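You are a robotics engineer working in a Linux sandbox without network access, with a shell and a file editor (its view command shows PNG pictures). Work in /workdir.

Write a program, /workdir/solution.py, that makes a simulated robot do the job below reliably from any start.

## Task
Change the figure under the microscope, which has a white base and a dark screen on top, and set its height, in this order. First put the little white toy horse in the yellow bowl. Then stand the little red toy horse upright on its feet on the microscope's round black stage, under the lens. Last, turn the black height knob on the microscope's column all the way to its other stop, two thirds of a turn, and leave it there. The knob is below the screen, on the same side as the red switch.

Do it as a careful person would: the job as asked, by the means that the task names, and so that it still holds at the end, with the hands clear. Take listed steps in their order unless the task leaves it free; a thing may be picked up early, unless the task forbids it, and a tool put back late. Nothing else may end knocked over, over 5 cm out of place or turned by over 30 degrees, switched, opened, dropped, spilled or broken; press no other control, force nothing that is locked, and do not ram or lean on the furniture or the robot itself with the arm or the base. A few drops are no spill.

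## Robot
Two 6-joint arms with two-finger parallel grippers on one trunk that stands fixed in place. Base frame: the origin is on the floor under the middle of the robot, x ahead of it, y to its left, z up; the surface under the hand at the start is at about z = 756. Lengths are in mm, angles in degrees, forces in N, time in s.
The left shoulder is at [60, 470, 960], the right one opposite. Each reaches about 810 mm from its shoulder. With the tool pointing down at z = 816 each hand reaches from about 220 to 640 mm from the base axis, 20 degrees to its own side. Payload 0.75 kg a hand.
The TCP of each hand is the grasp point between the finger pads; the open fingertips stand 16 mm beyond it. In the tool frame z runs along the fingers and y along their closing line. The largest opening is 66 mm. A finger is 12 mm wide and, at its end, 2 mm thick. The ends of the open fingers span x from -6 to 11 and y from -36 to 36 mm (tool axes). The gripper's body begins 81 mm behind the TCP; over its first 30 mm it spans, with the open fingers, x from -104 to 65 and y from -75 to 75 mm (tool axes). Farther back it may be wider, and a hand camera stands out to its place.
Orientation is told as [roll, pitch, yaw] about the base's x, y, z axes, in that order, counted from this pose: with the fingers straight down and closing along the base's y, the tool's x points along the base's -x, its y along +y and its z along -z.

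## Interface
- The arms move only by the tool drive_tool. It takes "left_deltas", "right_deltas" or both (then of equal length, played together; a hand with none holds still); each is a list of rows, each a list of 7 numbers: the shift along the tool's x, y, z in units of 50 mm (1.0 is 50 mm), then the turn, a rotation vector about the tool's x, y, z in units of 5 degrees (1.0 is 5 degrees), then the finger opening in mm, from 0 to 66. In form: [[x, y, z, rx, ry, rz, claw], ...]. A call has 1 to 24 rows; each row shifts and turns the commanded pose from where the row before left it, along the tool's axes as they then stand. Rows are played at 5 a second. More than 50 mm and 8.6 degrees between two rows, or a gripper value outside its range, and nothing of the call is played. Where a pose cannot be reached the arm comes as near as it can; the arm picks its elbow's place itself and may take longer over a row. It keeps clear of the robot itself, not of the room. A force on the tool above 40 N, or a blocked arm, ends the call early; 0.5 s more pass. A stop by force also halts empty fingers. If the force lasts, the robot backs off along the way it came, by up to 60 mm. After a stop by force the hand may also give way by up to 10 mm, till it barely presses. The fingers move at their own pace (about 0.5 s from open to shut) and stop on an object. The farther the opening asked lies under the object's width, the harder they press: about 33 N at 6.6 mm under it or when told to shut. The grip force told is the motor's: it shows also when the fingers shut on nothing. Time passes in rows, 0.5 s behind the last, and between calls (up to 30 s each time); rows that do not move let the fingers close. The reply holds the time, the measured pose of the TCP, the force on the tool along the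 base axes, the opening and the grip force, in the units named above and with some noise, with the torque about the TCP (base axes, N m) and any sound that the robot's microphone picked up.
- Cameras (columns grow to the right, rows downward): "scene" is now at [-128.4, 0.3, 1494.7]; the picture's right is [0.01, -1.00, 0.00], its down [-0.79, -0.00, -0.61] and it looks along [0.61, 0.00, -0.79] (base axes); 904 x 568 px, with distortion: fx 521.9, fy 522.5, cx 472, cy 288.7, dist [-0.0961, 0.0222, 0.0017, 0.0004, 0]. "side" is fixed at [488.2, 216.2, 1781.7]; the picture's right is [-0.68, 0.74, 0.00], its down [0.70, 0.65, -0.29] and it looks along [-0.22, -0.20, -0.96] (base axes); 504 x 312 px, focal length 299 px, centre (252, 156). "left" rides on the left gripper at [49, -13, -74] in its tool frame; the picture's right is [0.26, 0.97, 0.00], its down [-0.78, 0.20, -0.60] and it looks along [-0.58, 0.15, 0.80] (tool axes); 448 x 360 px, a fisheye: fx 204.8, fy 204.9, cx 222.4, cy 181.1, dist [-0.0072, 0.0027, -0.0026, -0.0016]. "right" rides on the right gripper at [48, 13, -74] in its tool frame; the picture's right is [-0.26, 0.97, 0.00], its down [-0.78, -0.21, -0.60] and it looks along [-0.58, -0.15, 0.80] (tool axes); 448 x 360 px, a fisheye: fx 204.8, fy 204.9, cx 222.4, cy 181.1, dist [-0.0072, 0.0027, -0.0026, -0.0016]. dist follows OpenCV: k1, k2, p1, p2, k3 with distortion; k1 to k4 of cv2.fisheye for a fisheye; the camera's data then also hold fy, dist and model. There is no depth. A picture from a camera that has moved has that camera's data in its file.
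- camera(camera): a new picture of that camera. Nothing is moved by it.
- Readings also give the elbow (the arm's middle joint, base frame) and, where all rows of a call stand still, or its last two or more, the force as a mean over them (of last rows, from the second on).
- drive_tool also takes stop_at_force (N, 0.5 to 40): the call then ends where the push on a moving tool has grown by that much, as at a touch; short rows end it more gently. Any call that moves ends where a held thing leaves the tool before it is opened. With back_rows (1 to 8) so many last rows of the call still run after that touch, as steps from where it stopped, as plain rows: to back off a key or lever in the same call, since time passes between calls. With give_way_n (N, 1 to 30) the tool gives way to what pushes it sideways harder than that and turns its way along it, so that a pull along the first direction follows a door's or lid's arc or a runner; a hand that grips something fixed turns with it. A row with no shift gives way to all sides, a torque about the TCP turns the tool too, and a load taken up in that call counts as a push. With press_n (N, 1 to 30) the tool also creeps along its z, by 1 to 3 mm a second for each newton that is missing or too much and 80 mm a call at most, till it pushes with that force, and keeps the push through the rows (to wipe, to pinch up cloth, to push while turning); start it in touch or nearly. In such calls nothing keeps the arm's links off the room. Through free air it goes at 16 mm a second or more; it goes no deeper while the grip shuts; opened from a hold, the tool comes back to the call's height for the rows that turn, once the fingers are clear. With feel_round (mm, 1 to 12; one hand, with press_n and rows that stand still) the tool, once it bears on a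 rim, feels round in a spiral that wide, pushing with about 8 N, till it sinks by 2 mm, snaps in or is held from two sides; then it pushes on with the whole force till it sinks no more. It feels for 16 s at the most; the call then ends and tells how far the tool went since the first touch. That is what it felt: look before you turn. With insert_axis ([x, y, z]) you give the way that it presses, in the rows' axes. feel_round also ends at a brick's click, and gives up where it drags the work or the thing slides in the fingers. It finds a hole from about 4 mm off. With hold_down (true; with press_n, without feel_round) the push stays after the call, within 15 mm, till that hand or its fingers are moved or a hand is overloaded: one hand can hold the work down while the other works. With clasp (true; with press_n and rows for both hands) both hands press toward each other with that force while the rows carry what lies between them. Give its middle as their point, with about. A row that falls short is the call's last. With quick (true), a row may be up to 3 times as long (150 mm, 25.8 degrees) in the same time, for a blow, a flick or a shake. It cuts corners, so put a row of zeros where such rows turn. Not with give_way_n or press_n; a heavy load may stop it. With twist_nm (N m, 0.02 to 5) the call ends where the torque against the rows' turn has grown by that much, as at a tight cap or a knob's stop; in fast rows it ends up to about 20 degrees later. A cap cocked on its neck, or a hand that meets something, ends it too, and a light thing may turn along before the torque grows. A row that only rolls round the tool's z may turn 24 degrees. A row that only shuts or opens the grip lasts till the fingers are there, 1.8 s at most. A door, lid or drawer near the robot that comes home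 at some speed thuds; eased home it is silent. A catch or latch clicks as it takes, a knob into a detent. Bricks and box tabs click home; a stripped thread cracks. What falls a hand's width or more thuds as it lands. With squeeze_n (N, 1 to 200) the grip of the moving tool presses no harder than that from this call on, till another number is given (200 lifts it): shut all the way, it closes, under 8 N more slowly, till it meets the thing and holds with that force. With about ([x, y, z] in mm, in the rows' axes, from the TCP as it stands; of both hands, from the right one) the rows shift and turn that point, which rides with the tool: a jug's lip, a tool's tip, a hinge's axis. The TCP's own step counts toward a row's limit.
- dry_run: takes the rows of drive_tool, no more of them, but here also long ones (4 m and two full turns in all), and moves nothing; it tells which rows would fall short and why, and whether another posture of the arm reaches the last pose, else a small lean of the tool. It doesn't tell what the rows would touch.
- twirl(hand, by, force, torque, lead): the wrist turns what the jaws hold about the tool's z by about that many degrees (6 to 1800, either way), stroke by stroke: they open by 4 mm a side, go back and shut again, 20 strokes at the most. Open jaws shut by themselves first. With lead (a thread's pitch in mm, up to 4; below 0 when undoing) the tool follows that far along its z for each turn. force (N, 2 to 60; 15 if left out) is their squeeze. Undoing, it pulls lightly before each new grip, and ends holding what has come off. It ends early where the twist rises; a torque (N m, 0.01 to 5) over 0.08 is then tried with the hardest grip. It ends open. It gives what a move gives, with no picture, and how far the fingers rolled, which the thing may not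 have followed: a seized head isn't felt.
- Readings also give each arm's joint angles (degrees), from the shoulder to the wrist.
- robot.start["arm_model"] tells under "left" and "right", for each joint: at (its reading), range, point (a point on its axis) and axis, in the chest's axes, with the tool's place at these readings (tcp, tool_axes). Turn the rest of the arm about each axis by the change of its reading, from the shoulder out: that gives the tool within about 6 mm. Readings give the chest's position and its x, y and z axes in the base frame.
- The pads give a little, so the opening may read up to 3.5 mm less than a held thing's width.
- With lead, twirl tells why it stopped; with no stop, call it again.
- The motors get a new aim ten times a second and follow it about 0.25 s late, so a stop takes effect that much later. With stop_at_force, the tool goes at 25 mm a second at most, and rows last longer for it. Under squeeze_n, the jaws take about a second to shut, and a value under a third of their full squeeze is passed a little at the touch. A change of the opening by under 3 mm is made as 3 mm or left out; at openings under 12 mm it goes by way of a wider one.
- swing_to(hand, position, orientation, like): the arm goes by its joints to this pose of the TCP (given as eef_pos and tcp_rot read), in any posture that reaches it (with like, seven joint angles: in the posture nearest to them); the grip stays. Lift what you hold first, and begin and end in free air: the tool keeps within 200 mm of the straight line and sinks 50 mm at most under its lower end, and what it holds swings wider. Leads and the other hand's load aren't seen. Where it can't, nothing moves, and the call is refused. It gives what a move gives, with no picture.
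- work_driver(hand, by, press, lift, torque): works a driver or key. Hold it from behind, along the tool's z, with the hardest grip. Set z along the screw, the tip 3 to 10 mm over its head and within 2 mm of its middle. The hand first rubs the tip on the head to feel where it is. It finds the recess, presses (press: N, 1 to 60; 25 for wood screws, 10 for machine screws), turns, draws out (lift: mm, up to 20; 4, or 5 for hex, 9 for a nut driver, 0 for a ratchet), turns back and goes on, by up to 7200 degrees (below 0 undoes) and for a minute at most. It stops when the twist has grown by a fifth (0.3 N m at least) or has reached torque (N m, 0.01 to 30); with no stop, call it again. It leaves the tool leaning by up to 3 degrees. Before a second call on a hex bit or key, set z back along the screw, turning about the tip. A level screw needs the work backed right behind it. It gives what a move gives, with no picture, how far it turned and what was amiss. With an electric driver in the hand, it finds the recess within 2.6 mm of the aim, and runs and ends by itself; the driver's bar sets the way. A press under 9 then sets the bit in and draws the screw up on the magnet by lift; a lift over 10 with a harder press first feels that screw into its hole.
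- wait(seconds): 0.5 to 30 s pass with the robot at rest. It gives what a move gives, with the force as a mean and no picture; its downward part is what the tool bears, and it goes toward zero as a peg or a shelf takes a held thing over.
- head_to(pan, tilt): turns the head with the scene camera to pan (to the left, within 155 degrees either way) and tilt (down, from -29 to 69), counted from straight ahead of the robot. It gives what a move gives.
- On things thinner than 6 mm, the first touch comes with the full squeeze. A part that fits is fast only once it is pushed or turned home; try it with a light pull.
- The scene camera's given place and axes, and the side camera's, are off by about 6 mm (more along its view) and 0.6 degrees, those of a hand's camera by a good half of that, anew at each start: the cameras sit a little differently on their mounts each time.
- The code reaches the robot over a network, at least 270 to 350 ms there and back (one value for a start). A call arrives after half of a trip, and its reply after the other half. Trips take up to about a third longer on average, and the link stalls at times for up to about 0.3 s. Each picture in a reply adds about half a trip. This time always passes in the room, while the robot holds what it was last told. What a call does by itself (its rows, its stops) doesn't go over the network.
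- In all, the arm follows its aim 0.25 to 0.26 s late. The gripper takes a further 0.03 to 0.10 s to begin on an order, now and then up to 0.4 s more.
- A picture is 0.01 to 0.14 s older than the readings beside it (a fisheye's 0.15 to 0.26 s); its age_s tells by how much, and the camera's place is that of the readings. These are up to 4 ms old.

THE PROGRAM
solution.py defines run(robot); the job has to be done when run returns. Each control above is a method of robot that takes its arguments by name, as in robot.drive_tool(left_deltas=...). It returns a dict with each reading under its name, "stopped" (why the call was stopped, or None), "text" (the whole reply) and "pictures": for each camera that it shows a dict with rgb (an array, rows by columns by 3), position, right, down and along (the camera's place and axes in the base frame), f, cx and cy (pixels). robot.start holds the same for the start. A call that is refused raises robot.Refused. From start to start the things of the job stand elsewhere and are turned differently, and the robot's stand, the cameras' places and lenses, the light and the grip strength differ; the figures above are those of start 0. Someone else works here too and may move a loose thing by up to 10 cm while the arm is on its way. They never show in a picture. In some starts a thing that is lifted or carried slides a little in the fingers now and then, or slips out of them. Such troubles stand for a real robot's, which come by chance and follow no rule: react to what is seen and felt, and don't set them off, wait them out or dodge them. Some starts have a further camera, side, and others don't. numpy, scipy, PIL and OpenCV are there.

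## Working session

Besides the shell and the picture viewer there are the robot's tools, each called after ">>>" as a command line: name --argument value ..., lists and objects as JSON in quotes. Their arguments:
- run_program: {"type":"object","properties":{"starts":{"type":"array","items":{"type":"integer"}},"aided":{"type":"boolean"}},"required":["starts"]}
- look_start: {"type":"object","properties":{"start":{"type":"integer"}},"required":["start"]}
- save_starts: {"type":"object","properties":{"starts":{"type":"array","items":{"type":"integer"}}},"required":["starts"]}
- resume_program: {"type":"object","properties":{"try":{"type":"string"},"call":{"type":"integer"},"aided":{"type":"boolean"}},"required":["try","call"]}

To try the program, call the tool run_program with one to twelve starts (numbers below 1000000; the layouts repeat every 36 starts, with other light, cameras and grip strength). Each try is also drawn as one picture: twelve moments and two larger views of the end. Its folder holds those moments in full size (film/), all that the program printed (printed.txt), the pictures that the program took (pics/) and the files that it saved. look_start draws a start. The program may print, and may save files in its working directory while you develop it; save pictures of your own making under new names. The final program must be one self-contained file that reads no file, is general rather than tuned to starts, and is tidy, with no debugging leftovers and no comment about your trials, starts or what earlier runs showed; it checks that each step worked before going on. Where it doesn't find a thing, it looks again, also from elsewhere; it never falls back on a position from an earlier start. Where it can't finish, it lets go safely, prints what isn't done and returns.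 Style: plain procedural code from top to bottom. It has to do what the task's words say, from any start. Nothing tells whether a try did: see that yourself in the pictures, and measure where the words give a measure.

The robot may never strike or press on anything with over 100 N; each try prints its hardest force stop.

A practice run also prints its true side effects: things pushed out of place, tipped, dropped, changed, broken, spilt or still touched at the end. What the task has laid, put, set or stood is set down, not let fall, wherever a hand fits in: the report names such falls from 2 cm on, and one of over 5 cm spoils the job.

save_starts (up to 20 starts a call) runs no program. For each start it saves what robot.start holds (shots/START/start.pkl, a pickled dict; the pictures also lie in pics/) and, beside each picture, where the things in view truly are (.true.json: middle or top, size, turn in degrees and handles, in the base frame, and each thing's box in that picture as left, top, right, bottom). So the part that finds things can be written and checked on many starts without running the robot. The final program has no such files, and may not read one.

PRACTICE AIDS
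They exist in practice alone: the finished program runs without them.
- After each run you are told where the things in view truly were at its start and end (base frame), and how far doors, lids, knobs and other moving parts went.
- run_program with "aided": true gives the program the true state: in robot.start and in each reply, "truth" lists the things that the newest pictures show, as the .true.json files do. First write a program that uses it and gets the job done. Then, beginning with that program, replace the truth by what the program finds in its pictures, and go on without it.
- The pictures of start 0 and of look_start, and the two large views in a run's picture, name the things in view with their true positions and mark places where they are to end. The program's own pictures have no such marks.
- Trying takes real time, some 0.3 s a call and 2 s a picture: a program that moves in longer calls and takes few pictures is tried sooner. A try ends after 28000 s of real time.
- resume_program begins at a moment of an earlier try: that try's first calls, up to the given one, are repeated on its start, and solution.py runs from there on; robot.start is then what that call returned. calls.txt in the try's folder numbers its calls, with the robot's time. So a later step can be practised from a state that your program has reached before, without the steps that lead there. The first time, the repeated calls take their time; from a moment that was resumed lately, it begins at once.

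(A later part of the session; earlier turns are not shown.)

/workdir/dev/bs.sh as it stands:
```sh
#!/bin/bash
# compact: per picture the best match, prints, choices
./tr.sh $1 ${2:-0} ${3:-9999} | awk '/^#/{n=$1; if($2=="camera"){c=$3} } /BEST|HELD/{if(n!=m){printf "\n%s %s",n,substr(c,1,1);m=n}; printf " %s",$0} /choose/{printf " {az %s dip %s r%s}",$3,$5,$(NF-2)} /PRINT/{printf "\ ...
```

```bash
cd /workdir; cat src/e_plan.py src/f_move.py
```

```text
# ---------------------------------------------------------------- keeping clear of things

def lattice(low, high, spacing=14):
    return np.array(list(product(*(np.linspace(a, b, int((b - a) / spacing) + 2) for a, b in zip(low, high)))))


# Rail, motor, wrist, upper housing and hand camera, in the tool frame.
GRIPPER = np.vstack([
    lattice((-30, -75, -108), (30, 75, -81)),
    lattice((-35, -20, -160), (20, 20, -120)),
    lattice((-45, -30, -225), (28, 30, -170), 25),
    apply(shift(-82.5, 0, -104.6) @ spin(Y, 25), lattice((-21, -21, -23), (48, 21, 0))),
    apply(shift(50, 0, -75) @ spin(Y, -36), lattice((-10, -25, -15), (8, 25, 2)))])
STAND = np.array([(-300, -620, 0), (190, 620, 835)])
PEDESTAL = np.array([(-85, -85, -200), (85, 85, 30)])
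STAND_OFF = 75
STATIONS = (0, 4, 18, 32, 46, 60, STAND_OFF)
LOAD = points_of(RED_HORSE)[::13]
NO_LOAD = LOAD[:0]


def hand_points(arm):
    """Points all over the hand but for its fingertips."""
    blade = np.array([(x, side * (arm.opening / 2 + y), z) for side in (1, -1) for z in range(-60, 1, 12)
                      for x in (0.36 * z - 5, 4, 14 - 0.29 * z) for y in (0, min(8 - 0.4 * z, 28))])
    return np.vstack([GRIPPER, blade])


def load_points(arm):
    return NO_LOAD if arm.held is None else apply(arm.held, LOAD)


def distance_to(points, extent, rounded=False):
    """How far points are from the box, or the upright cylinder, that spans some other points."""
    low, high = extent.min(0), extent.max(0)
    x, y, z = np.moveaxis(abs(points - (low + high) / 2), -1, 0)
    half_x, half_y, half_z = (high - low) / 2
    over = np.array([np.hypot(x, y) - half_x, z - half_z] if rounded else [x - half_x, y - half_y, z - half_z])
    return norm(np.maximum(over, 0), axis=0) + np.minimum(over.max(0), 0)


def clearance(job, arm, path, load=NO_LOAD, spare=None):
    """For each row of joint angles, the room round the arm and its load.

    What the hand is going for can be spared; the load may then also touch the ground.
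    """
    tool, elbow = forward(arm, path), elbow_pose(arm, path)
    hand = np.vstack([load, hand_points(arm)])
    forearm = np.outer(np.linspace(100, FOREARM - 40, 6), (0, 0, 1))
    points = np.array([np.vstack([apply(a, hand), apply(b, forearm)]) for a, b in zip(tool, elbow)])
    cells = np.moveaxis(points - MAP_CORNER, -1, 0) / MAP_CELL
    behind = job.scope[:3, 3] + [(150, -1000, 70), (1000, 1000, 1000)]
    local = apply(inv(job.scope), points)
    ground = np.minimum(local[..., Z], distance_to(local, BASE.points))
    ground[:, :len(load)] += 20 * bool(spare)
    rooms = [ground, ndimage.map_coordinates(job.clutter, cells, order=1, mode="nearest"),
             distance_to(points, behind), distance_to(points, STAND),
             distance_to(points, PEDESTAL + arm.shoulder, True)]
    rooms += [distance_to(local, piece.points, piece is LENS)
              for piece in (SWITCH, LEVER, LENS, CARRIAGE, KNOB_BAR, COLUMN, SCREEN)]
    for name in job.places.keys() - {spare}:
        local = apply(inv(job.places[name]), points)
        room = distance_to(local, points_of(THINGS[name]), name == "bowl")
        under_rim = (norm(local[..., :2], axis=-1) - 26 - 0.9 * local[..., Z]) / 1.35
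        rooms.append(np.maximum(room, under_rim) if name == "bowl" else room)
    return (np.min(rooms, 0) - np.repeat([0, 35], [len(hand), len(forearm)])).min(1)


def range_left(joints):
    return np.minimum(joints - JOINT_RANGE[0], JOINT_RANGE[1] - joints).min(-1)


def way_out(pose, slope):
    """The direction in which the hand backs away from a pose, rising at a slope."""
    return (spin(Z, heading(-pose[:, Z])) @ spin(Y, -slope))[:3, X]


def stand_off(pose, way, distance):
    return shift(*way * distance) @ shift(z=min(distance, 4)) @ pose


def choose(job, arm, options, what, wanted=18, least=3):
    """Of the options for getting to something, take the one that leaves the arm most room and ease.

    An option is a cost, a tool pose, the way out from it and the pose of the horse that is taken
    or left there. Returns the pose, the way out and the joint angles at the start of the way in.
    """
    best, lowest = None, np.inf
    for cost, pose, way, figure in sorted(options, key=lambda option: option[0]):
        if cost >= lowest:
            break
        stations = [postures(arm, stand_off(pose, way, distance)) for distance in STATIONS]
        if not all(stations):
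            continue
        load = NO_LOAD if figure is None else apply(inv(pose) @ figure, LOAD)
        for path in np.swapaxes(stations, 0, 1):
            spare_range = range_left(path - arm.bias).min()
            if spare_range < 5 or abs(np.diff(path, axis=0)).max() > 40:
                continue
            room = clearance(job, arm, path, load, what)
            lack = np.maximum(wanted - room, 0) ** 2
            total = (cost + 0.2 * (lack.max() + lack.mean()) + max(0, 20 - spare_range)
                     + max(0, 25 - abs(path[:, 4]).min()) + 15 * (path[0, 4] > 0)
                     + 0.03 * abs(path[-1] - arm.joints).sum())
            if room.min() > least and total < lowest:
                best, lowest = (pose, way, path[-1]), total
    if not best:
        raise RuntimeError("the hand cannot get to the " + what)
    return best


def steady_wrist(path):
    """Shift the forearm's and the hand's rolls away from where the wrist is straight."""
    steps = np.diff(path, axis=0)
    bent = np.clip(abs(path[1:, [4]] + path[:-1, [4]]) / 40 - 0.3, 0.01, 1)
    rolls = steps[:, [3, 5]]
    steps[:, [3, 5]] = bent * (rolls + (rolls * (1 - bent)).sum(0) / bent.sum())
    return np.cumsum(np.vstack([path[0], steps]), axis=0)


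def plan_route(job, arm, goal):
    """A path of joint angles to a goal: the direct one, bent at random until it is clear."""
    start = arm.joints + arm.bias
    share = np.linspace(0, 1, int(np.clip(abs(goal - start).max() / 4, 12, 30)))
    waves = np.sin(np.pi * np.outer(share, (1, 2, 3))) / (1, 2, 3)
    best, load = start + np.outer(share, goal - start), load_points(arm)
    first, last = clearance(job, arm, best[[0, -1]], load) - 2
    wanted = np.minimum(20 + 30 * arm.doubt, np.minimum(first + 100 * share, last + 100 * (1 - share)))

    def judge(path):
        path = steady_wrist(path)
        lack = np.maximum(wanted - clearance(job, arm, path, load), 3 - range_left(path - arm.bias))
        track = forward(arm, path)[:, :3, 3]
        cost = (np.maximum(lack, 0) ** 2).sum() + 0.5 * norm(np.diff(track, axis=0), axis=1).sum()
        if arm.held is not None:
            toward_edge = track[[0, -1], X].min() - track[:, X].min()
            cost += toward_edge ** 2 + 2 * track[:, Z].max()
        return cost, lack.max()

    random = job.random
    lowest, lack = judge(best)
    for trial in range(700):
        if lack < 4 and trial % 100 == 99 * (arm.held is not None):
            break
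        bend = random.normal(size=(3, 6)) * (random.random((3, 6)) < 0.25) * random.choice((2, 5, 15))
        path = best + waves @ (bend * (1, 1, 1, 3, 2, 3))
        cost, short = judge(path)
        if cost < lowest:
            best, lowest, lack = path, cost, short
    best = steady_wrist(best)
    if clearance(job, arm, best, load).min() < min(first - 2, last - 2, 15) or range_left(best - arm.bias).min() < -3:
        raise RuntimeError("there is no clear way for the arm")
    return best


# ---------------------------------------------------------------- moving

# By how much each joint's command has to lead before friction lets it follow, and its usual sag.
SLACK, SAG = np.array([0.18, 1.05, 0.42, 0.25, 0.25, 0.25]), np.array([0, -1.3, -0.3, 0, -0.15, 0])


def between(start, goal, length, angle):
    """Poses along the straight way to a goal, no farther apart than a length and an angle."""
    step = step_between(start, goal)
    count = int(max(norm(step[:3]) / length, norm(step[3:]) / angle)) + 1
    return [start @ nudge(step * (index + 1) / count) for index in range(count)]


def anchor_command(job, arm):
    """Rows are steps from the commanded pose, so make that a known one: where the tool is."""
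    arm.command = forward(arm, arm.joints + arm.sag)
    angles = Rotation.from_matrix((arm.command @ spin(Y, 180))[:3, :3]).as_euler("xyz", degrees=True)
    try:
        read_arm(arm, job.robot.swing_to(hand=arm.name, position=arm.command[:3, 3].tolist(),
                                         orientation=angles.tolist(),
                                         like=np.insert(arm.joints, 2, 0).tolist()))
    except job.robot.Refused:
        pass


def play(job, arm, commands, **options):
    """Send the tool through commanded poses, and notice a stop or a lost load."""
    rows = []
    for command in commands:
        for pose in between(arm.command, command, 30, 8):
            rows.append([*(step_between(arm.command, pose) / (50, 50, 50, 5, 5, 5)).tolist(), arm.opening])
            arm.command = pose
    for first in range(0, len(rows), 24):
        reply = job.robot.drive_tool(**{arm.name + "_deltas": rows[first:first + 24]}, **options)
        read_arm(arm, reply)
        trouble = reply["stopped"] or next((key for key in reply if "out of reach" in key), None)
        if arm.held is not None and arm.gap < 3:
            spot = surface_under(job, tool_pose(arm)[:3, 3])
            job.places[arm.horse] = shift(*spot) @ resting(RED_HORSE, HORSE_RESTS[1], 0)
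            arm.held, trouble = None, f"the {arm.horse} slipped out of the fingers"
        if trouble:
            anchor_command(job, arm)
            raise RuntimeError(trouble)
    return reply


def follow(job, arm, path):
    """Move along true joint angles, with each joint's command leading by its slack."""
    path = np.vstack([arm.joints, path - arm.bias])
    sense = np.clip(np.diff(path, axis=0) / 0.04, -1, 1)
    lead = arm.slack * sense
    commands = np.vstack([path[0] + lead[0], path[1:] + lead, [path[-1] + lead[-1]] * 2, path[-1]])
    play(job, arm, forward(arm, commands + arm.sag))
    lesson = np.clip(path[-1] - arm.joints, -1.5, 1.5) * (0.3, 0.5, 0.35, 0.05, 0.2, 0.05)
    arm.sag = np.clip(arm.sag + lesson, SAG - SLACK, SAG + SLACK)
    arm.slack = np.clip(arm.slack + lesson * sense[-1], 0.5 * SLACK, 2 * SLACK)


def glide(job, arm, *poses, tolerance=1.0):
    """Move in straight lines through poses and settle on the last."""
    for _ in range(4):
        path = [arm.joints + arm.bias]
        for goal in poses:
            for pose in between(forward(arm, path[-1]), goal, 10, 7):
                path.append(nearest_posture(arm, pose, path[-1]))
        if abs(np.diff(path, axis=0)).max() > 45 or range_left(path[-1] - arm.bias) < 1:
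            raise RuntimeError("the arm cannot go straight there")
        follow(job, arm, np.array(path[1:]))
        poses = poses[-1:]
        miss = norm(step_between(tool_pose(arm), poses[0])[:3])
        if miss < tolerance:
            return
    if miss > 8:
        raise RuntimeError("the hand is held up")


def travel(job, arm, joints):
    """Go round things to joint angles; on a way that ends in a tight place, take bearings before it."""
    path = plan_route(job, arm, joints)
    halt = np.flatnonzero(clearance(job, arm, path, load_points(arm)) > 35).max(initial=0)
    if len(path) / 3 < halt < len(path) - 1:
        follow(job, arm, path[1:halt + 1])
        arm.doubt = max(arm.doubt, 0.6)
        take_bearings(job, arm)
        path = plan_route(job, arm, joints)
    follow(job, arm, path[1:])
    arm.doubt = max(arm.doubt, 0.6)


def set_fingers(job, arm, opening, **options):
    arm.opening = float(opening)
    play(job, arm, [arm.command] * 2, **options)


def rest_pose(arm):
    return shift(250, -480 * arm.side, 1080) @ aim(0, 90)


def park(job, arm):
    joints = postures(arm, rest_pose(arm))[0]
    if abs(joints - arm.joints).max() > 10:
        travel(job, arm, joints)


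def withdraw(job, arm):
    """Back out of a tight place the way the hand went in."""
    if arm.way is not None:
        here, way, arm.way = tool_pose(arm), arm.way, None
        distance = max(10, STAND_OFF - (here - arm.target)[:3, 3] @ way)
        glide(job, arm, shift(z=4) @ here, tolerance=2.5)
        glide(job, arm, stand_off(here, way, distance), tolerance=8)
```

```bash
cd /workdir; cat src/g_task.py src/h_steps.py
```

```text
# ---------------------------------------------------------------- looking round

HEAD_TURNS = [(0, 50), (12, 58), (-12, 44)]
FACINGS = (70, 110, 0, 40)
STRAY = 130


def note_place(job, name, match):
    if match.support > SEEN:
        job.places[name] = match.pose
    return match.support > SEEN


def accept(job, arm, name, match):
    """Take a hand camera's match for true, or give up on it."""
    if not note_place(job, name, match):
        raise RuntimeError(f"the {name} is not where it was expected")
    arm.bias, arm.doubt = arm.bias + match.error, 0.25
    return match.pose


def survey(job):
    """Find the microscope and the things round it, turning the head if need be."""
    for pan, tilt in HEAD_TURNS:
        job.robot.head_to(pan=pan, tilt=tilt)
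        view = look(job, "scene")
        scope = find_microscope(view)
        if scope is None:
            continue
        job.scope = scope
        left, right = scope[:3, 3] + [(-80, 280, 0), (-80, -280, 0)]
        note_place(job, "bowl", find_bowl(job, view, left, 230))
        if job.clutter is not None:
            return
        job.places["white horse"] = scope @ resting(WHITE_HORSE, np.eye(4), STAGE_HEIGHT)
        note_place(job, "red horse", find_horse(job, view, RED_HORSE, right, [230] * 3))
        if len(job.places) == len(THINGS):
            job.clutter = map_clutter(job, view)
            return
    if job.clutter is None:
        raise RuntimeError("the microscope, the bowl and the red horse are not all in sight")


def glance_at_bowl(job):
    """Someone may have moved the bowl; keep up with that as far as the head camera sees it."""
    view = look(job, "scene")
    note_place(job, "bowl", find_bowl(job, view, job.places["bowl"][:3, 3], STRAY))
    return view


def peer_at(job, arm, point):
    """Bring a hand camera to where it has a clear view of a point; after a dead end, from another side."""
    facing = FACINGS[len(job.dead_ends) % len(FACINGS)] * arm.side
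    screens = [(piece, job.scope) for piece in MICROSCOPE] + [(BOWL[0], job.places["bowl"])]
    options = []
    for azimuth, dip, distance in product(range(-120, 121, 20), (35, 50, 65, 80), (80, 110, 140)):
        pose = shift(*point) @ aim(azimuth, dip) @ shift(-30, 0, -distance)
        camera = inv(pose @ arm.eye)
        sights = apply(camera, ring(point, 20, count=8))
        hidden = np.any([entry(piece, camera @ place, sights) < 1 for piece, place in screens], axis=0)
        cost = 0.15 * abs(azimuth - facing) + 0.2 * abs(dip - 55) + 0.3 * distance + 25 * hidden.sum()
        options.append((cost, pose, np.zeros(3), None))
    travel(job, arm, choose(job, arm, options, "place to look from", 30 + 30 * arm.doubt, 25)[2])
    return take_bearings(job, arm)


def locate_horse(job, arm):
    """Find the arm's horse with the head camera, then see from near by how it stands or lies."""
    figure, last, overview = THINGS[arm.horse], job.places[arm.horse][:3, 3], look(job, "scene")
    for pose in job.dead_ends[-3:]:
        overview.free[covered(overview, figure, inv(overview.pose) @ pose, 3)] = 0
    far = find_horse(job, overview, figure, last, (40, STRAY, 200))
    spot = far.pose[:3, 3] if far.support > SEEN else last
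    view = peer_at(job, arm, spot)
    matches = best_match(job, view, figure, [far.pose]), find_horse(job, view, figure, spot, (40, STRAY))
    second_opinions = [align(job, overview, figure, match.pose).support for match in matches]
    near = matches[np.argmax([2 * match.support for match in matches] + np.array(second_opinions))]
    if near.support < (0.58 if norm(near.pose[:3, 3] - spot) < 30 else WELL_SEEN):
        job.dead_ends.append(far.pose)
        raise RuntimeError(f"the {arm.horse} is not where it seemed to be")
    job.dead_ends = []
    return accept(job, arm, arm.horse, near)


# ---------------------------------------------------------------- handling the horses

BODY_AND_LEGS = points_of(RED_HORSE[:1] + RED_HORSE[3:])
GRIP_POINT = np.array([5.0, 0.0, 7.0])
CARRY_DIP = 31
SQUEEZE = 12


def grips(job, name):
    """Ways to take a horse: by its flanks, from chest to tail, or from back to belly."""
    pose = job.places[name]
    floor = surface_under(job, pose[:3, 3])[Z]
    for axis, skew, half_turn in product((Y, X, Z), (0, -13, 13, -26, 26), (90, -90)):
        if abs(pose[Z, axis]) > 0.3 or (axis != Y and abs(skew) > 15):
            continue
        for dip in (22, 25, 28, 30, 32, 45, 60, 75, 90, 100, 110, 120):
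            tool = shift(*pose[:3, 3]) @ aim(heading(pose[:, axis]) + half_turn + skew, dip) @ shift(*-GRIP_POINT)
            tool = shift(z=max(0, floor + 1 - apply(tool, [(0, 0, 16), (11, 0, 16)])[:, Z].min())) @ tool
            cost = 0.6 * abs(skew) + (40, 0, 30)[axis]
            lean = angle_between(tool[:3, :3].T @ pose[:3, Z], aim(0, CARRY_DIP)[Z, :3])
            cost += min(0.3 * lean ** 2, 150) if name == "red horse" else 0.1 * abs(dip - 60)
            for slope in (14, 30, 45) if dip < 60 else (90,):
                yield cost + 3 * (slope < 45), tool, way_out(tool, slope), pose


def pick_up(job, arm):
    """Close in on the arm's horse, correcting by sight on the way; grip it and back out."""
    name, figure, first = arm.horse, THINGS[arm.horse], job.places[arm.horse]
    arm.opening = 50.0
    tool, way, joints = choose(job, arm, grips(job, name), name)
    width = 2 * abs(apply(inv(tool) @ first, BODY_AND_LEGS)[:, Y]).max()
    arm.opening = min(66.0, width + 24)
    travel(job, arm, joints)
    arm.target, arm.way = tool, way
    pose = accept(job, arm, name, best_match(job, take_bearings(job, arm), figure, [first]))
    for distance in (30, 0, 0, 0):
        if norm((pose - first)[:3, 3]) > 20 or abs(pose[:3, X] @ first[:3, X]) < 0.95:
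            raise RuntimeError(f"the {name} is no longer as it was seen")
        arm.target = shift(*(pose - first)[:3, 3]) @ tool
        if norm(step_between(tool_pose(arm), arm.target)[:3] * (1, 1.5, 0.8)) < 1.8:
            break
        glide(job, arm, stand_off(arm.target, way, distance), tolerance=4 if distance else 1.4)
        match = align(job, look(job, arm.name), figure, pose, 0.6)
        if distance or match.support > SEEN:
            pose = accept(job, arm, name, match)
    set_fingers(job, arm, width + 7)
    set_fingers(job, arm, 0, squeeze_n=SQUEEZE)
    if not 10 < arm.gap < width + 6:
        set_fingers(job, arm, min(66, width + 24))
        raise RuntimeError(f"the fingers missed the {name}")
    arm.held = inv(tool_pose(arm)) @ job.places.pop(name)
    arm.held[Y, 3] = 0
    withdraw(job, arm)


def check_hold(job, view):
    """See how the horse sits between the fingers now; it may have slid or swung in them."""
    arm, view = view.arm, make_view(view.picture, view.arm)
    scope = inv(camera_pose(view)) @ job.scope
    best, held = SEEN, arm.held
    for swing in (0, 25, -25, 50, -50, 75, -75):
        for swap in (0, 180):
            guess = moved(held, np.array([0, 0, 0, 0, swing, 0.0])) @ spin(Z, swap)
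            error, support = fit(view, [THINGS[arm.horse], MICROSCOPE],
                                 lambda step: [inv(arm.eye) @ moved(guess, step), scope],
                                 np.array([3, 0.4, 2.5, 5, 6, 5]))
            support -= 0.1 * bool(swing) + 0.08 * bool(swap)
            if support > best:
                best, arm.held = support, moved(guess, error)
        if best > WELL_SEEN:
            return


def tool_for(arm, turn, spot):
    """The tool pose, turned like this, at which the held horse just touches a spot from above."""
    carried = turn @ arm.held
    carried[:3, 3] = 0
    return shift(*spot[:2]) @ resting(RED_HORSE, carried, spot[Z]) @ inv(arm.held)


def tool_in_bowl(arm, turn, middle):
    """The tool pose at which the held horse, or the opened fingers, just touch the bowl's hollow."""
    tool = tool_for(arm, turn, middle)
    points = apply(tool, np.vstack([load_points(arm), points_of(fingers(arm.gap + 14)) + (0, 0, 3)])) - middle
    return shift(z=(6 + norm(points[:, :2], axis=1).clip(0, 45) ** 2 / 95 - points[:, Z]).max()) @ tool


def let_go(job, arm, wider):
    job.places[arm.horse], width, arm.held = tool_pose(arm) @ arm.held, arm.gap, None
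    set_fingers(job, arm, min(66, width + 7))
    set_fingers(job, arm, min(66, width + wider))
    withdraw(job, arm)


def ways_to_stand(arm, spots, azimuths, leans):
    """Ways to put the held horse down at some spots, on its feet but for a lean."""
    up = arm.held[:3, Z]
    dip, roll = np.degrees(np.arcsin(-up[Z])), heading(up[:2] * (-1, 1))
    for spot, azimuth, lean, slope in product(spots, azimuths, leans, (12, 30)):
        tool = tool_for(arm, aim(azimuth, dip + lean) @ spin(Z, roll), spot)
        yield 0.3 * lean ** 2, tool, way_out(tool, slope if dip + lean < 55 else 90), tool @ arm.held


def stand_on_stage(job, arm, tool, way, joints):
    travel(job, arm, joints)
    arm.target, arm.way = tool, way
    for distance in (25, 4, 0, 0, 0):
        check_hold(job, take_bearings(job, arm, needed=True))
        if angle_between((tool @ arm.held)[:3, Z], UP) > 17:
            raise RuntimeError("the horse has swung in the fingers")
        arm.target = tool_for(arm, tool, apply(job.scope, STAGE_HEIGHT * UP))
        miss = (tool_pose(arm) - arm.target)[:3, 3]
        if norm(miss) < 4 and miss[Z] < 1:
            break
        glide(job, arm, stand_off(arm.target, way, distance), tolerance=2.5 if distance else 1.4)
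    let_go(job, arm, 24)


def put_on_desk(job, arm):
    """Set the held horse down beside the microscope, as nearly upright as it can be."""
    spots = job.scope[:3, 3] + [(x, -y * arm.side, 0) for x in (-60, 0) for y in (220, 280, 340)]
    options = ways_to_stand(arm, spots, range(-120, 121, 30), range(-90, 91, 10))
    tool, way, joints = choose(job, arm, options, "desk")
    travel(job, arm, joints)
    arm.target, arm.way = tool, way
    for distance in (25, 0):
        take_bearings(job, arm)
        glide(job, arm, stand_off(tool, way, distance), tolerance=3)
    let_go(job, arm, 24)


# ---------------------------------------------------------------- the three steps

KNOB_STOP = 120
ATTEMPTS = 10


def put_white_in_bowl(job):
    arm = job.arms["left"]
    if arm.held is None:
        if not stands_on_stage(job, job.places[arm.horse]) and white_in_bowl(job, glance_at_bowl(job)):
            job.places[arm.horse] = job.places["bowl"]
            return
        locate_horse(job, arm)
        glance_at_bowl(job)
        pick_up(job, arm)
    glance_at_bowl(job)
    first = job.places["bowl"][:3, 3]
    options = [(dip - 55, tool_in_bowl(arm, aim(azimuth, dip), first), UP, None)
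               for azimuth in range(-120, 61, 15) for dip in (55, 70, 85)]
    tool, way, joints = choose(job, arm, options, "bowl")
    travel(job, arm, joints)
    arm.target, arm.way = tool, way
    for distance in (45, 0):
        view = take_bearings(job, arm)
        check_hold(job, view)
        match = align(job, view, BOWL, job.places["bowl"])
        if match.support < WELL_SEEN:
            match = find_bowl(job, view, first, STRAY)
        middle = accept(job, arm, "bowl", match)[:3, 3]
        if norm(middle - first) > 25:
            raise RuntimeError("the bowl has moved")
        arm.target = tool_in_bowl(arm, tool, middle)
        glide(job, arm, stand_off(arm.target, way, distance), tolerance=3)
    let_go(job, arm, 24 if arm.gap < 25 else 14)
    park(job, arm)
    if not white_in_bowl(job, glance_at_bowl(job)):
        raise RuntimeError("the white horse does not show in the bowl")


def stands_on_stage(job, pose):
    return upright(pose) and norm((pose - job.scope)[:2, 3]) < 14


def stand_red_on_stage(job):
    arm = job.arms["right"]
    if arm.held is None:
        if stands_on_stage(job, locate_horse(job, arm)):
            return
        pick_up(job, arm)
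    check_hold(job, take_bearings(job, arm))
    options = ways_to_stand(arm, [apply(job.scope, STAGE_HEIGHT * UP)], range(-90, 121, 5), range(-12, 13, 2))
    try:
        choice = choose(job, arm, options, "stage with this grip")
    except RuntimeError:
        put_on_desk(job, arm)
        raise
    stand_on_stage(job, arm, *choice)
    pose = job.places[arm.horse]
    pose = shift(*pose[:2, 3]) @ resting(RED_HORSE, spin(Z, heading(pose[:, X])), DESK + STAGE_HEIGHT)
    match = best_match(job, take_bearings(job, arm, needed=True), RED_HORSE, [pose])
    if not stands_on_stage(job, accept(job, arm, arm.horse, match)):
        raise RuntimeError("the red horse does not stand in the middle of the stage")


def roll_torque(arm, reply):
    return np.dot(reply[arm.name + "_moment"], tool_pose(arm)[:3, Z])


def turn_knob(job):
    arm = job.arms["right"]
    hub = job.scope @ KNOB_HUB @ shift(z=-3.5)
    way = -hub[:3, Z]
    arm.opening = 32.0
    travel(job, arm, nearest_posture(arm, stand_off(hub, way, 50), np.array([0, 0, 0, 0, -60, 0])))
    angle = knob_angle(job, take_bearings(job, arm, needed=True))
    if job.knob_sense is None:
        if abs(abs(angle) - KNOB_STOP) > 20:
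            raise RuntimeError("the knob's pointer is not seen at a stop")
        job.knob_sense = -np.sign(angle)
    arm.target, arm.way = hub @ spin(Z, angle), way
    for distance in (25, 0, 0):
        glide(job, arm, arm.target @ shift(z=-distance), tolerance=3 if distance else 1.5)
        take_bearings(job, arm, needed=True)
    set_fingers(job, arm, 0, squeeze_n=25)
    if not 3 < arm.gap < 14:
        raise RuntimeError("the fingers missed the knob")
    sense = job.knob_sense
    roll = max(0, KNOB_STOP - sense * angle - 4)
    free = roll_torque(arm, play(job, arm, arm.command @ spin(Z, sense * np.linspace(0, roll, 4)[1:])))
    for _ in range(5):
        if sense * (free - roll_torque(arm, play(job, arm, [arm.command @ spin(Z, 3 * sense)]))) > 0.25:
            break
    set_fingers(job, arm, 32)
    withdraw(job, arm)
    glide(job, arm, stand_off(hub, way, 50), tolerance=8)
    if sense * knob_angle(job, take_bearings(job, arm, needed=True)) < KNOB_STOP - 4:
        raise RuntimeError("the knob is short of its stop")
    park(job, arm)


def check_horses(job):
    """With the hands clear, see that both horses are still in their places."""
    view = glance_at_bowl(job)
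    pose = job.places["red horse"]
    if not white_in_bowl(job, view):
        put_white_in_bowl(job)
    if align(job, view, RED_HORSE, pose).support < SEEN or not stands_on_stage(job, pose):
        stand_red_on_stage(job)
        park(job, job.arms["right"])


# ---------------------------------------------------------------- the whole job

def get_ready(job):
    """Move both hands out of the head camera's way, and look round."""
    for arm in job.arms.values():
        play(job, arm, [rest_pose(arm)])
        anchor_command(job, arm)
    survey(job)


def back_out(job, arm):
    """After a mishap, feel whether the horse is still held, or else let go; then back away."""
    set_fingers(job, arm, 0 if arm.held is not None else max(arm.opening, 32))
    withdraw(job, arm)
    if arm.held is None:
        park(job, arm)


def give_up(job):
    for arm in job.arms.values():
        back_out(job, arm)
        if arm.held is not None:
            put_on_desk(job, arm)
            park(job, arm)


def persist(job, step):
    """Try a step till it has worked, and tell whether it did."""
    for attempt in range(ATTEMPTS):
        try:
            if attempt and job.clutter is not None:
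                for arm in job.arms.values():
                    back_out(job, arm)
                survey(job)
            step(job)
            return True
        except (RuntimeError, job.robot.Refused) as trouble:
            print(f"Trouble: {trouble}")
    return False


def run(robot):
    job = SimpleNamespace(robot=robot, scope=None, clutter=None, places={}, dead_ends=[], knob_sense=None,
                          arms={}, random=np.random.default_rng(0))
    for name, colour in (("left", "white"), ("right", "red")):
        arm = job.arms[name] = make_arm(robot.start, name)
        arm.horse, arm.held, arm.way = colour + " horse", None, None
        arm.sag, arm.slack, arm.doubt = SAG, SLACK, 1.0
    steps = [(get_ready, "finding the things"),
             (put_white_in_bowl, "putting the white horse in the bowl"),
             (stand_red_on_stage, "standing the red horse on the stage"),
             (turn_knob, "turning the knob to its other stop"),
             (check_horses, "seeing that both horses are in their places")]
    for index, (step, _) in enumerate(steps):
        if not persist(job, step):
            if index:
                persist(job, give_up)
            print("Not done:", "; ".join(words for _, words in steps[index:]))
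            return
    print("Done: the white horse is in the bowl, the red one on the stage, the knob at its other stop.")
```

```bash
cd /workdir/dev; cat tr.sh mk.sh suffix.py; ./bs.sh 24_10823 | head -100
```

```text
#!/bin/bash
cd /workdir/dev; d=$(python -c "from sheet import *;print(rdir('$1'))"); awk -v a=${2:-0} -v b=${3:-9999} '/^#/{n=substr($1,2)+0} n>=a&&n<=b' $d/trace.txt | sed -e 's/  */ /g;s/\[ /[/g;s/drive_tool //' | grep -v -E "${4:-^ZZZ}" | cut -c1-190
#!/bin/bash
cd /workdir; cat src/[a-y]_*.py "$@" > solution.py; python -c "import solution"


# ---- development logging
import pickle as _pk, traceback as _tb, time as _tm, copy as _cp, sys as _sys
np.set_printoptions(precision=1,suppress=True,linewidth=200)
_L=[]; _T=[]; _F=[]
def _log(*a): _T.append(' '.join(str(x) for x in a))
class _Proxy:
    def __init__(s,r): s._r=r; s.start=r.start; s.Refused=r.Refused; _L.append(('start',r.start)); s.n=0
    def __getattr__(s,k):
        def f(**a):
            s.n+=1
            try: r=getattr(s._r,k)(**a)
            except s.Refused as e: _log('REFUSED',k,e); raise
            fr=_sys._getframe(1); st=[]
            while fr and len(st)<7 and fr.f_code.co_name!='run':
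                if not fr.f_code.co_name.startswith('_'): st.append(fr.f_code.co_name)
                fr=fr.f_back
            _L.append((f'{s.n} '+(st[2] if len(st)>2 else st[-1] if st else ''),r))
            if k=='camera':
                for c in r['pictures'].values(): c['n']=s.n
                _log(f'#{s.n} camera',a['camera'],'<'.join([x for x in st if x not in('look','take_bearings','persist')][:2]))
                for t in r.get('truth',[]):
                    if t['name']=='toy horse': _log('      truth',t['centre'],t['yaw'],t['tilt'],t['foot_top_z'])
                    if 'dial' in t['name'] and t['now']: _log('      truth dial',t['now'])
            else:
                h=a.get('hand') or next((x[:-7] for x in a if x.endswith('_deltas')),None)
                if h: _log(f'#{s.n} {k}','<'.join(x for x in st if x not in('play','follow','persist'))[:34],len(a.get(h+'_deltas',[])),'t',r['time'],r[h+'_eef_pos'],'q',np.delete(r[h+'_joint angles'],2).round().astype(int),'F',np.round(r[h+'_ft_force']).astype(int),'Mz',round(float(np.dot(r[h+'_moment'],tool_reading(r,h)[:3,2])),2),'gap',r[h+'_finger_gap'],r[h+'_gripper_force'],r['stopped'] or '',{x:r[x] for x in r if x not in s.start and x!='truth' and 'allow' not in x} or '')
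            return r
        return f
_fit=fit
def fit(view,things,place,spread):
    e,s=_fit(view,things,place,spread); fr=_sys._getframe(1); who=fr.f_code.co_name+'<'+fr.f_back.f_code.co_name
    names=['MICROSCOPE' if t is MICROSCOPE else 'BOWL' if t is BOWL else 'RED_HORSE' if t is RED_HORSE else 'WHITE_HORSE' if t is WHITE_HORSE else None for t in things]
    _F.append(dict(n=view.picture.get('n',0),who=who,names=names,poses=place(e),support=[s],free=np.packbits(view.free>0))); _log('    fit',who,names[0],int(100*s),e[:12]); return e,s
_follow=follow
def follow(job,arm,path,*a,**k):
    _follow(job,arm,path,*a,**k); _log('    miss',(tool_pose(arm)-forward(arm,path[-1]))[:3,3],((arm.joints+arm.bias-path[-1])*100).round().astype(int),'sag',(arm.sag*100).astype(int),'slack',(arm.slack*100).astype(int))
_choose=choose
def choose(job,arm,options,*a,**k):
    t=_tm.time(); c=_choose(job,arm,options,*a,**k)
    if c: _log('    choose az',round(heading(c[0][:,Y])-90),'dip',round(float(np.degrees(np.arctan2(-c[0][2,2],-c[0][2,0])))),'way',c[1],'q',c[2].round(),'room',clearance(job,arm,nearest_posture(arm,c[0],c[2])[None],spare=a[0]),round(_tm.time()-t,1),'s')

    return c
_plan=plan_route
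def plan_route(job,arm,goal):
    t=_tm.time(); p=_plan(job,arm,goal); _log('    route room',clearance(job,arm,p,load_points(arm)).round().astype(int)[::2],'zmax',forward(arm,p)[:,2,3].max().round(),round(_tm.time()-t,1),'s'); return p
_S={}; _K={}
def _snap(job,view):
    _S[view.picture['n']]=_cp.deepcopy(dict(scope=job.scope,places=job.places,arms=job.arms)); _K['clutter']=job.clutter; return view
_look=look
def look(job,camera): return _snap(job,_look(job,camera))
_tbear=take_bearings
def take_bearings(job,*a,**k): return _snap(job,_tbear(job,*a,**k))
def _hp(p): return f"{apply(p,(5.5,0,2.2))} yaw {heading(p[:,X]):.0f} tilt {angle_between(p[:3,Z],UP):.0f}"
_ch=check_hold
def check_hold(job,view,*a,**k):
    r=_ch(job,view,*a,**k); _log('      HELD',_hp(tool_pose(view.arm)@view.arm.held),'in tool',view.arm.held[:3,3],r if r is not None else ''); return r
_bm=best_match
def best_match(*a,**k):
    m=_bm(*a,**k); _log('      BEST',_hp(m.pose),round(m.support,2)); return m
_run=run
_print=print
def print(*a): _log('PRINT',*a); _print(*a)
def run(robot):
    try: _run(_Proxy(robot))
    except Exception: _log(_tb.format_exc()); _print('CRASH',_tb.format_exc()[-300:])
    finally:
        _pk.dump(_L,open('log.pkl','wb')); _pk.dump((_S,_K),open('snaps.pkl','wb')); _pk.dump(_F,open('fits.pkl','wb')); open('trace.txt','w').write('\n'.join(_T)+'\n')

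#6 s [457 -295 778] y-116 t0 0.79
#7 s [456 -21 780] y90 t96 0.93
#7 XX shift left [-63 -28 0.] {az -20 dip 35 r[68]}
#10 l [462 -25 780] y86 t95 0.6 [444 -21 794] y92 t0 0.77 {az -62 dip 30 r[13]}
#14 l [444 -22 794] y91 t0 0.83 {az -90 dip 55 r[32]}
#31 l H[415 266 873] y82 t24 T [4.2 -0.3 7.2] 
#33 l H[416 274 843] y82 t25 T [4.2 -0.2 7.7] 
#42 s [457 -295 778] y-115 t0 0.8
#42 XX shift right [-11 -61 0.] {az 60 dip 50 r[60]}
#45 r [446 -356 778] y-116 t0 0.0 [462 -303 778] y-115 t0 0.97 {az 65 dip 32 r[16]}
#47 r [460 -300 778] y-114 t0 0.9
#56 r H[437 -350 836] y-115 t1 T [5.2 -0.1 4.5]  {az 0 dip 29 r[8.2]}
#56 Trouble: there is no clear way for the arm
#61 r H[437 -350 836] y-116 t1 T [5.3 -0.1 4.3]  {az 0 dip 29 r[8.1]}
#67 r H[362 -28 812] y179 t7 T [6.4 -0.4 3.4] 
#69 r H[412 -26 804] y178 t8 T [6.2 -0.5 2.8] 
#71 r H[433 -27 798] y178 t6 T [6.6 -0.7 3.6] 
#73 r H[437 -26 796] y178 t8 T [5.9 -0.9 3.6] 
#79 r [439 -25 794] y178 t0 0.93
#103 Done: the white horse is in the bowl, the red one on the stage, the kn
```

```bash
cd /workdir/dev; ./tr.sh 24_10823 55 68 'fit|truth'; cat dv.py | head -40; cat sheet.py | head -20; ls
```

```text
#55 glide<withdraw<pick_up<stand_red_o 12 t 165.3 [443.8, -345.5, 839.0] q [-4 22 130 -88 -50 32] F [7 -1 -3] Mz -0.03 gap 15.0 9.6 
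 miss [2.6 -1. 2.3] [-15 -14 -24 23 -13 -44] sag [3 -100 -26 3 -18 0] slack [14 85 44 24 19 25]
#56 camera right stand_red_on_stage
 HELD [437.5 -350.3 836.7] yaw -115 tilt 1 in tool [5.2 -0.1 4.5] 
 choose az 0 dip 29 way [-1. 0. 0.2] q [73. 45. 91. 101. -58. -52.] room [8.2] 4.3 s
PRINT Trouble: there is no clear way for the arm
#57 set_fingers<back_out 2 t 177.8 [239.1, 477.1, 1074.9] q [-3 -33 117 0 97 -4] F [0 0 0] Mz -0.02 gap 39.5 0.1 {'left_mean force': [-0.83, -0.03, -0.22], 'right_mean force': [5.21, -1.58, 
#58 set_fingers<back_out 2 t 179.1 [443.7, -345.4, 838.9] q [-4 22 130 -88 -50 32] F [4 -1 -2] Mz 0.01 gap 15.0 9.5 {'left_mean force': [-0.48, 0.02, 0.19], 'right_mean force': [4.92, -1.58,
#60 camera scene survey
#61 camera right stand_red_on_stage
 HELD [437. -350.2 836.2] yaw -116 tilt 1 in tool [5.3 -0.1 4.3] 
 choose az 0 dip 29 way [-1. -0. 0.2] q [73. 45. 91. 101. -58. -52.] room [8.1] 4.3 s
 route room [55 63 89 101 89 77 70 49 51 57 36 55 63 67 17] zmax 920.0 1.6 s
#62 travel<stand_on_stage<stand_red_on 24 t 194.8 [409.0, -236.0, 891.7] q [61 29 125 83 -76 -12] F [-1 -3 -9] Mz 0.02 gap 15.0 9.9 
#63 travel<stand_on_stage<stand_red_on 12 t 198.0 [366.0, -90.2, 839.7] q [71 36 104 101 -59 -39] F [-2 -7 0] Mz -0.04 gap 15.0 9.3 
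 miss [-1.3 -1.5 -1.6] [9 7 18 31 -11 -18] sag [0 -104 -32 1 -16 0] slack [12 82 50 22 21 24]
#64 camera right travel<stand_on_stage
 route room [35 46 47 33 26 26] zmax 866.0 0.7 s
#65 travel<stand_on_stage<stand_red_on 24 t 205.4 [370.3, -20.4, 821.0] q [72 44 90 105 -55 -26] F [-2 -8 4] Mz 0.11 gap 15.0 9.9 
#66 travel<stand_on_stage<stand_red_on 7 t 207.7 [366.1, -24.8, 813.8] q [73 45 91 102 -57 -53] F [-1 -7 1] Mz -0.0 gap 15.0 10.1 
 miss [-1. -1.8 -1.6] [0 -4 14 66 1 -43] sag [0 -102 -37 -1 -16 2] slack [12 84 46 25 21 22]
#67 camera right stand_on_stage<stand_red_on_stage
 HELD [362.7 -28.6 812.4] yaw 179 tilt 7 in tool [6.4 -0.4 3.4] 
#68 glide<stand_on_stage<stand_red_on_ 10 t 212.6 [416.8, -22.8, 805.5] q [68 49 85 99 -54 -55] F [-2 -4 1] Mz 0.03 gap 15.0 10.1 
 miss [-0.3 -0.3 -1.1] [3 14 -20 45 -12 -25] sag [0 -109 -30 -3 -13 3] slack [12 76 39 28 24 20]
import glob,pickle,time,sys,json
sys.path.insert(0,'/workdir/dev')
from sheet import sheet,load,pics,rdir
exec(''.join(open(f).read() for f in sorted(glob.glob('/workdir/src/[a-y]_*.py'))))
np.set_printoptions(precision=1,suppress=True,linewidth=200)
def shot(i): return pickle.load(open(f'/workdir/shots/{i}/start.pkl','rb'))
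def truth(s):
    th={}
    for f in glob.glob(f'/workdir/shots/{s%36}/pics/*.true.json'):
        for t in json.load(open(f))['things']:
            n=t['name']
            if n=='toy horse': n='white' if t['centre'][2]>790 else 'red'
            th[n]=t
    hp=lambda t:shift(*t['centre'][:2],t['foot_top_z'][0]+20.4)@spin(Z,t['yaw'])@shift(-5.5)
    return dict(scope=shift(*th['coin microscope stage']['top'][:2],756)@spin(Z,-29.6),red=hp(th['red']),white=hp(th['white']),bowl=shift(*th['trinket bowl']['centre'][:2],756))
def drawv(view,things,poses,z=2,crop=None,flip=None):
    im=cv2.resize(view.picture['rgb'],None,fx=z,fy=z,interpolation=cv2.INTER_CUBIC)
    e=edge_model(view,things,lambda g:poses,np.zeros(1)); d,c=find_edges(view,e,2.5); ok=(abs(d)<1.2)&(c>.04); fr=sample(view.free,e.at)>.9
    for p,o,f in zip(e.at,ok,fr):
        if f: cv2.circle(im,tuple(int(x) for x in np.round((p+.5)*z-.5)),1 if z>1 else 0,(0,255,0) if o else (255,0,255),-1)
    if crop:
        u=(pixels(view,poses[-1][:3,3])+.5)*z; im=cv2.getRectSubPix(im,(crop*z,crop*z),tuple(map(float,u)))
    if flip is None: flip=view.picture.get('model')=='fisheye'
    return im[::-1,::-1] if flip else im
def sub(f,a,b):
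    f='/workdir/src/'+f; s=open(f).read(); assert s.count(a)==1,(f,s.count(a),a); open(f,'w').write(s.replace(a,b))
_C={}
def moment(run,n):
    import copy
    if run not in _C:
        L=load(run); _C[run]=({c['n']:(k,c,r.get('truth')) for t,r in L[1:] for k,c in r.get('pictures',{}).items()},)+pickle.load(open(rdir(run)+'/snaps.pkl','rb'))
    P,S,K=_C[run]; k,c,tr=P[n]; job=SimpleNamespace(**copy.deepcopy(S[n]),**K)
    return job,make_view(c,job.arms.get(k)),tr
import pickle,cv2,numpy as np,sys,glob
def rdir(run):
    a=str(run).split('_'); return sorted(glob.glob(f'/workdir/runs/{int(a[0]):03d}_'+(f'start{a[1]}' if len(a)>1 else '*')))[0]
def load(run): return pickle.load(open(rdir(run)+'/log.pkl','rb'))
def pics(run): return [(t,k,c) for t,r in load(run) for k,c in r.get('pictures',{}).items() if t!='start']
def sheet(ims,cols=4,size=None,out='/workdir/pics/m.png',labels=None):
    size=size or ims[0].shape[1::-1]
    ims=[cv2.resize(np.ascontiguousarray(a),size,interpolation=cv2.INTER_CUBIC if a.shape[1]<size[0] else cv2.INTER_AREA) for a in ims]
    if labels:
        for a,l in zip(ims,labels): cv2.putText(a,str(l),(3,14),0,.5,(0,255,0),1)
    while len(ims)%cols: ims.append(np.zeros_like(ims[0]))
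    cv2.imwrite(out,np.vstack([np.hstack(ims[i:i+cols]) for i in range(0,len(ims),cols)])[...,::-1])
if __name__=='__main__':
    P=pics(sys.argv[1]); idx=eval(sys.argv[2]) if len(sys.argv)>2 else range(len(P))
    sheet([P[i][2]['rgb'][::-1,::-1] if P[i][1] in('left','right') else P[i][2]['rgb'] for i in idx],size=(448,360),labels=[f'{i} {P[i][0]}' for i in idx])
S.pkl
bs.sh
col.pkl
dv.py
e1.py
e10.py
e2.py
e3.py
e4.py
e5.py
e6.py
e7.py
e8.py
e9.py
ed.py
exp.py
exp2.py
exp3.py
f.pkl
h.pkl
lib0.py
m.pkl
mk.sh
mkset.py
multi.py
mv.py
set.pkl
sheet.py
show.py
sm.sh
src_v1
src_v2
src_v3
suffix.py
t0.py
t1.py
t2.py
t3.py
t4.py
t5.py
t6.py
t7.py
t8.py
t9.py
tr.sh
ts.pkl
ts.py
u1.py
u10.py
u11.py
u12.py
u13.py
u14.py
u15.py
u16.py
u17.py
u2.py
u3.py
u4.py
u5.py
u6.py
u7.py
u8.py
u9.py
v1.py
v2.py
vis.py
x1.py
```

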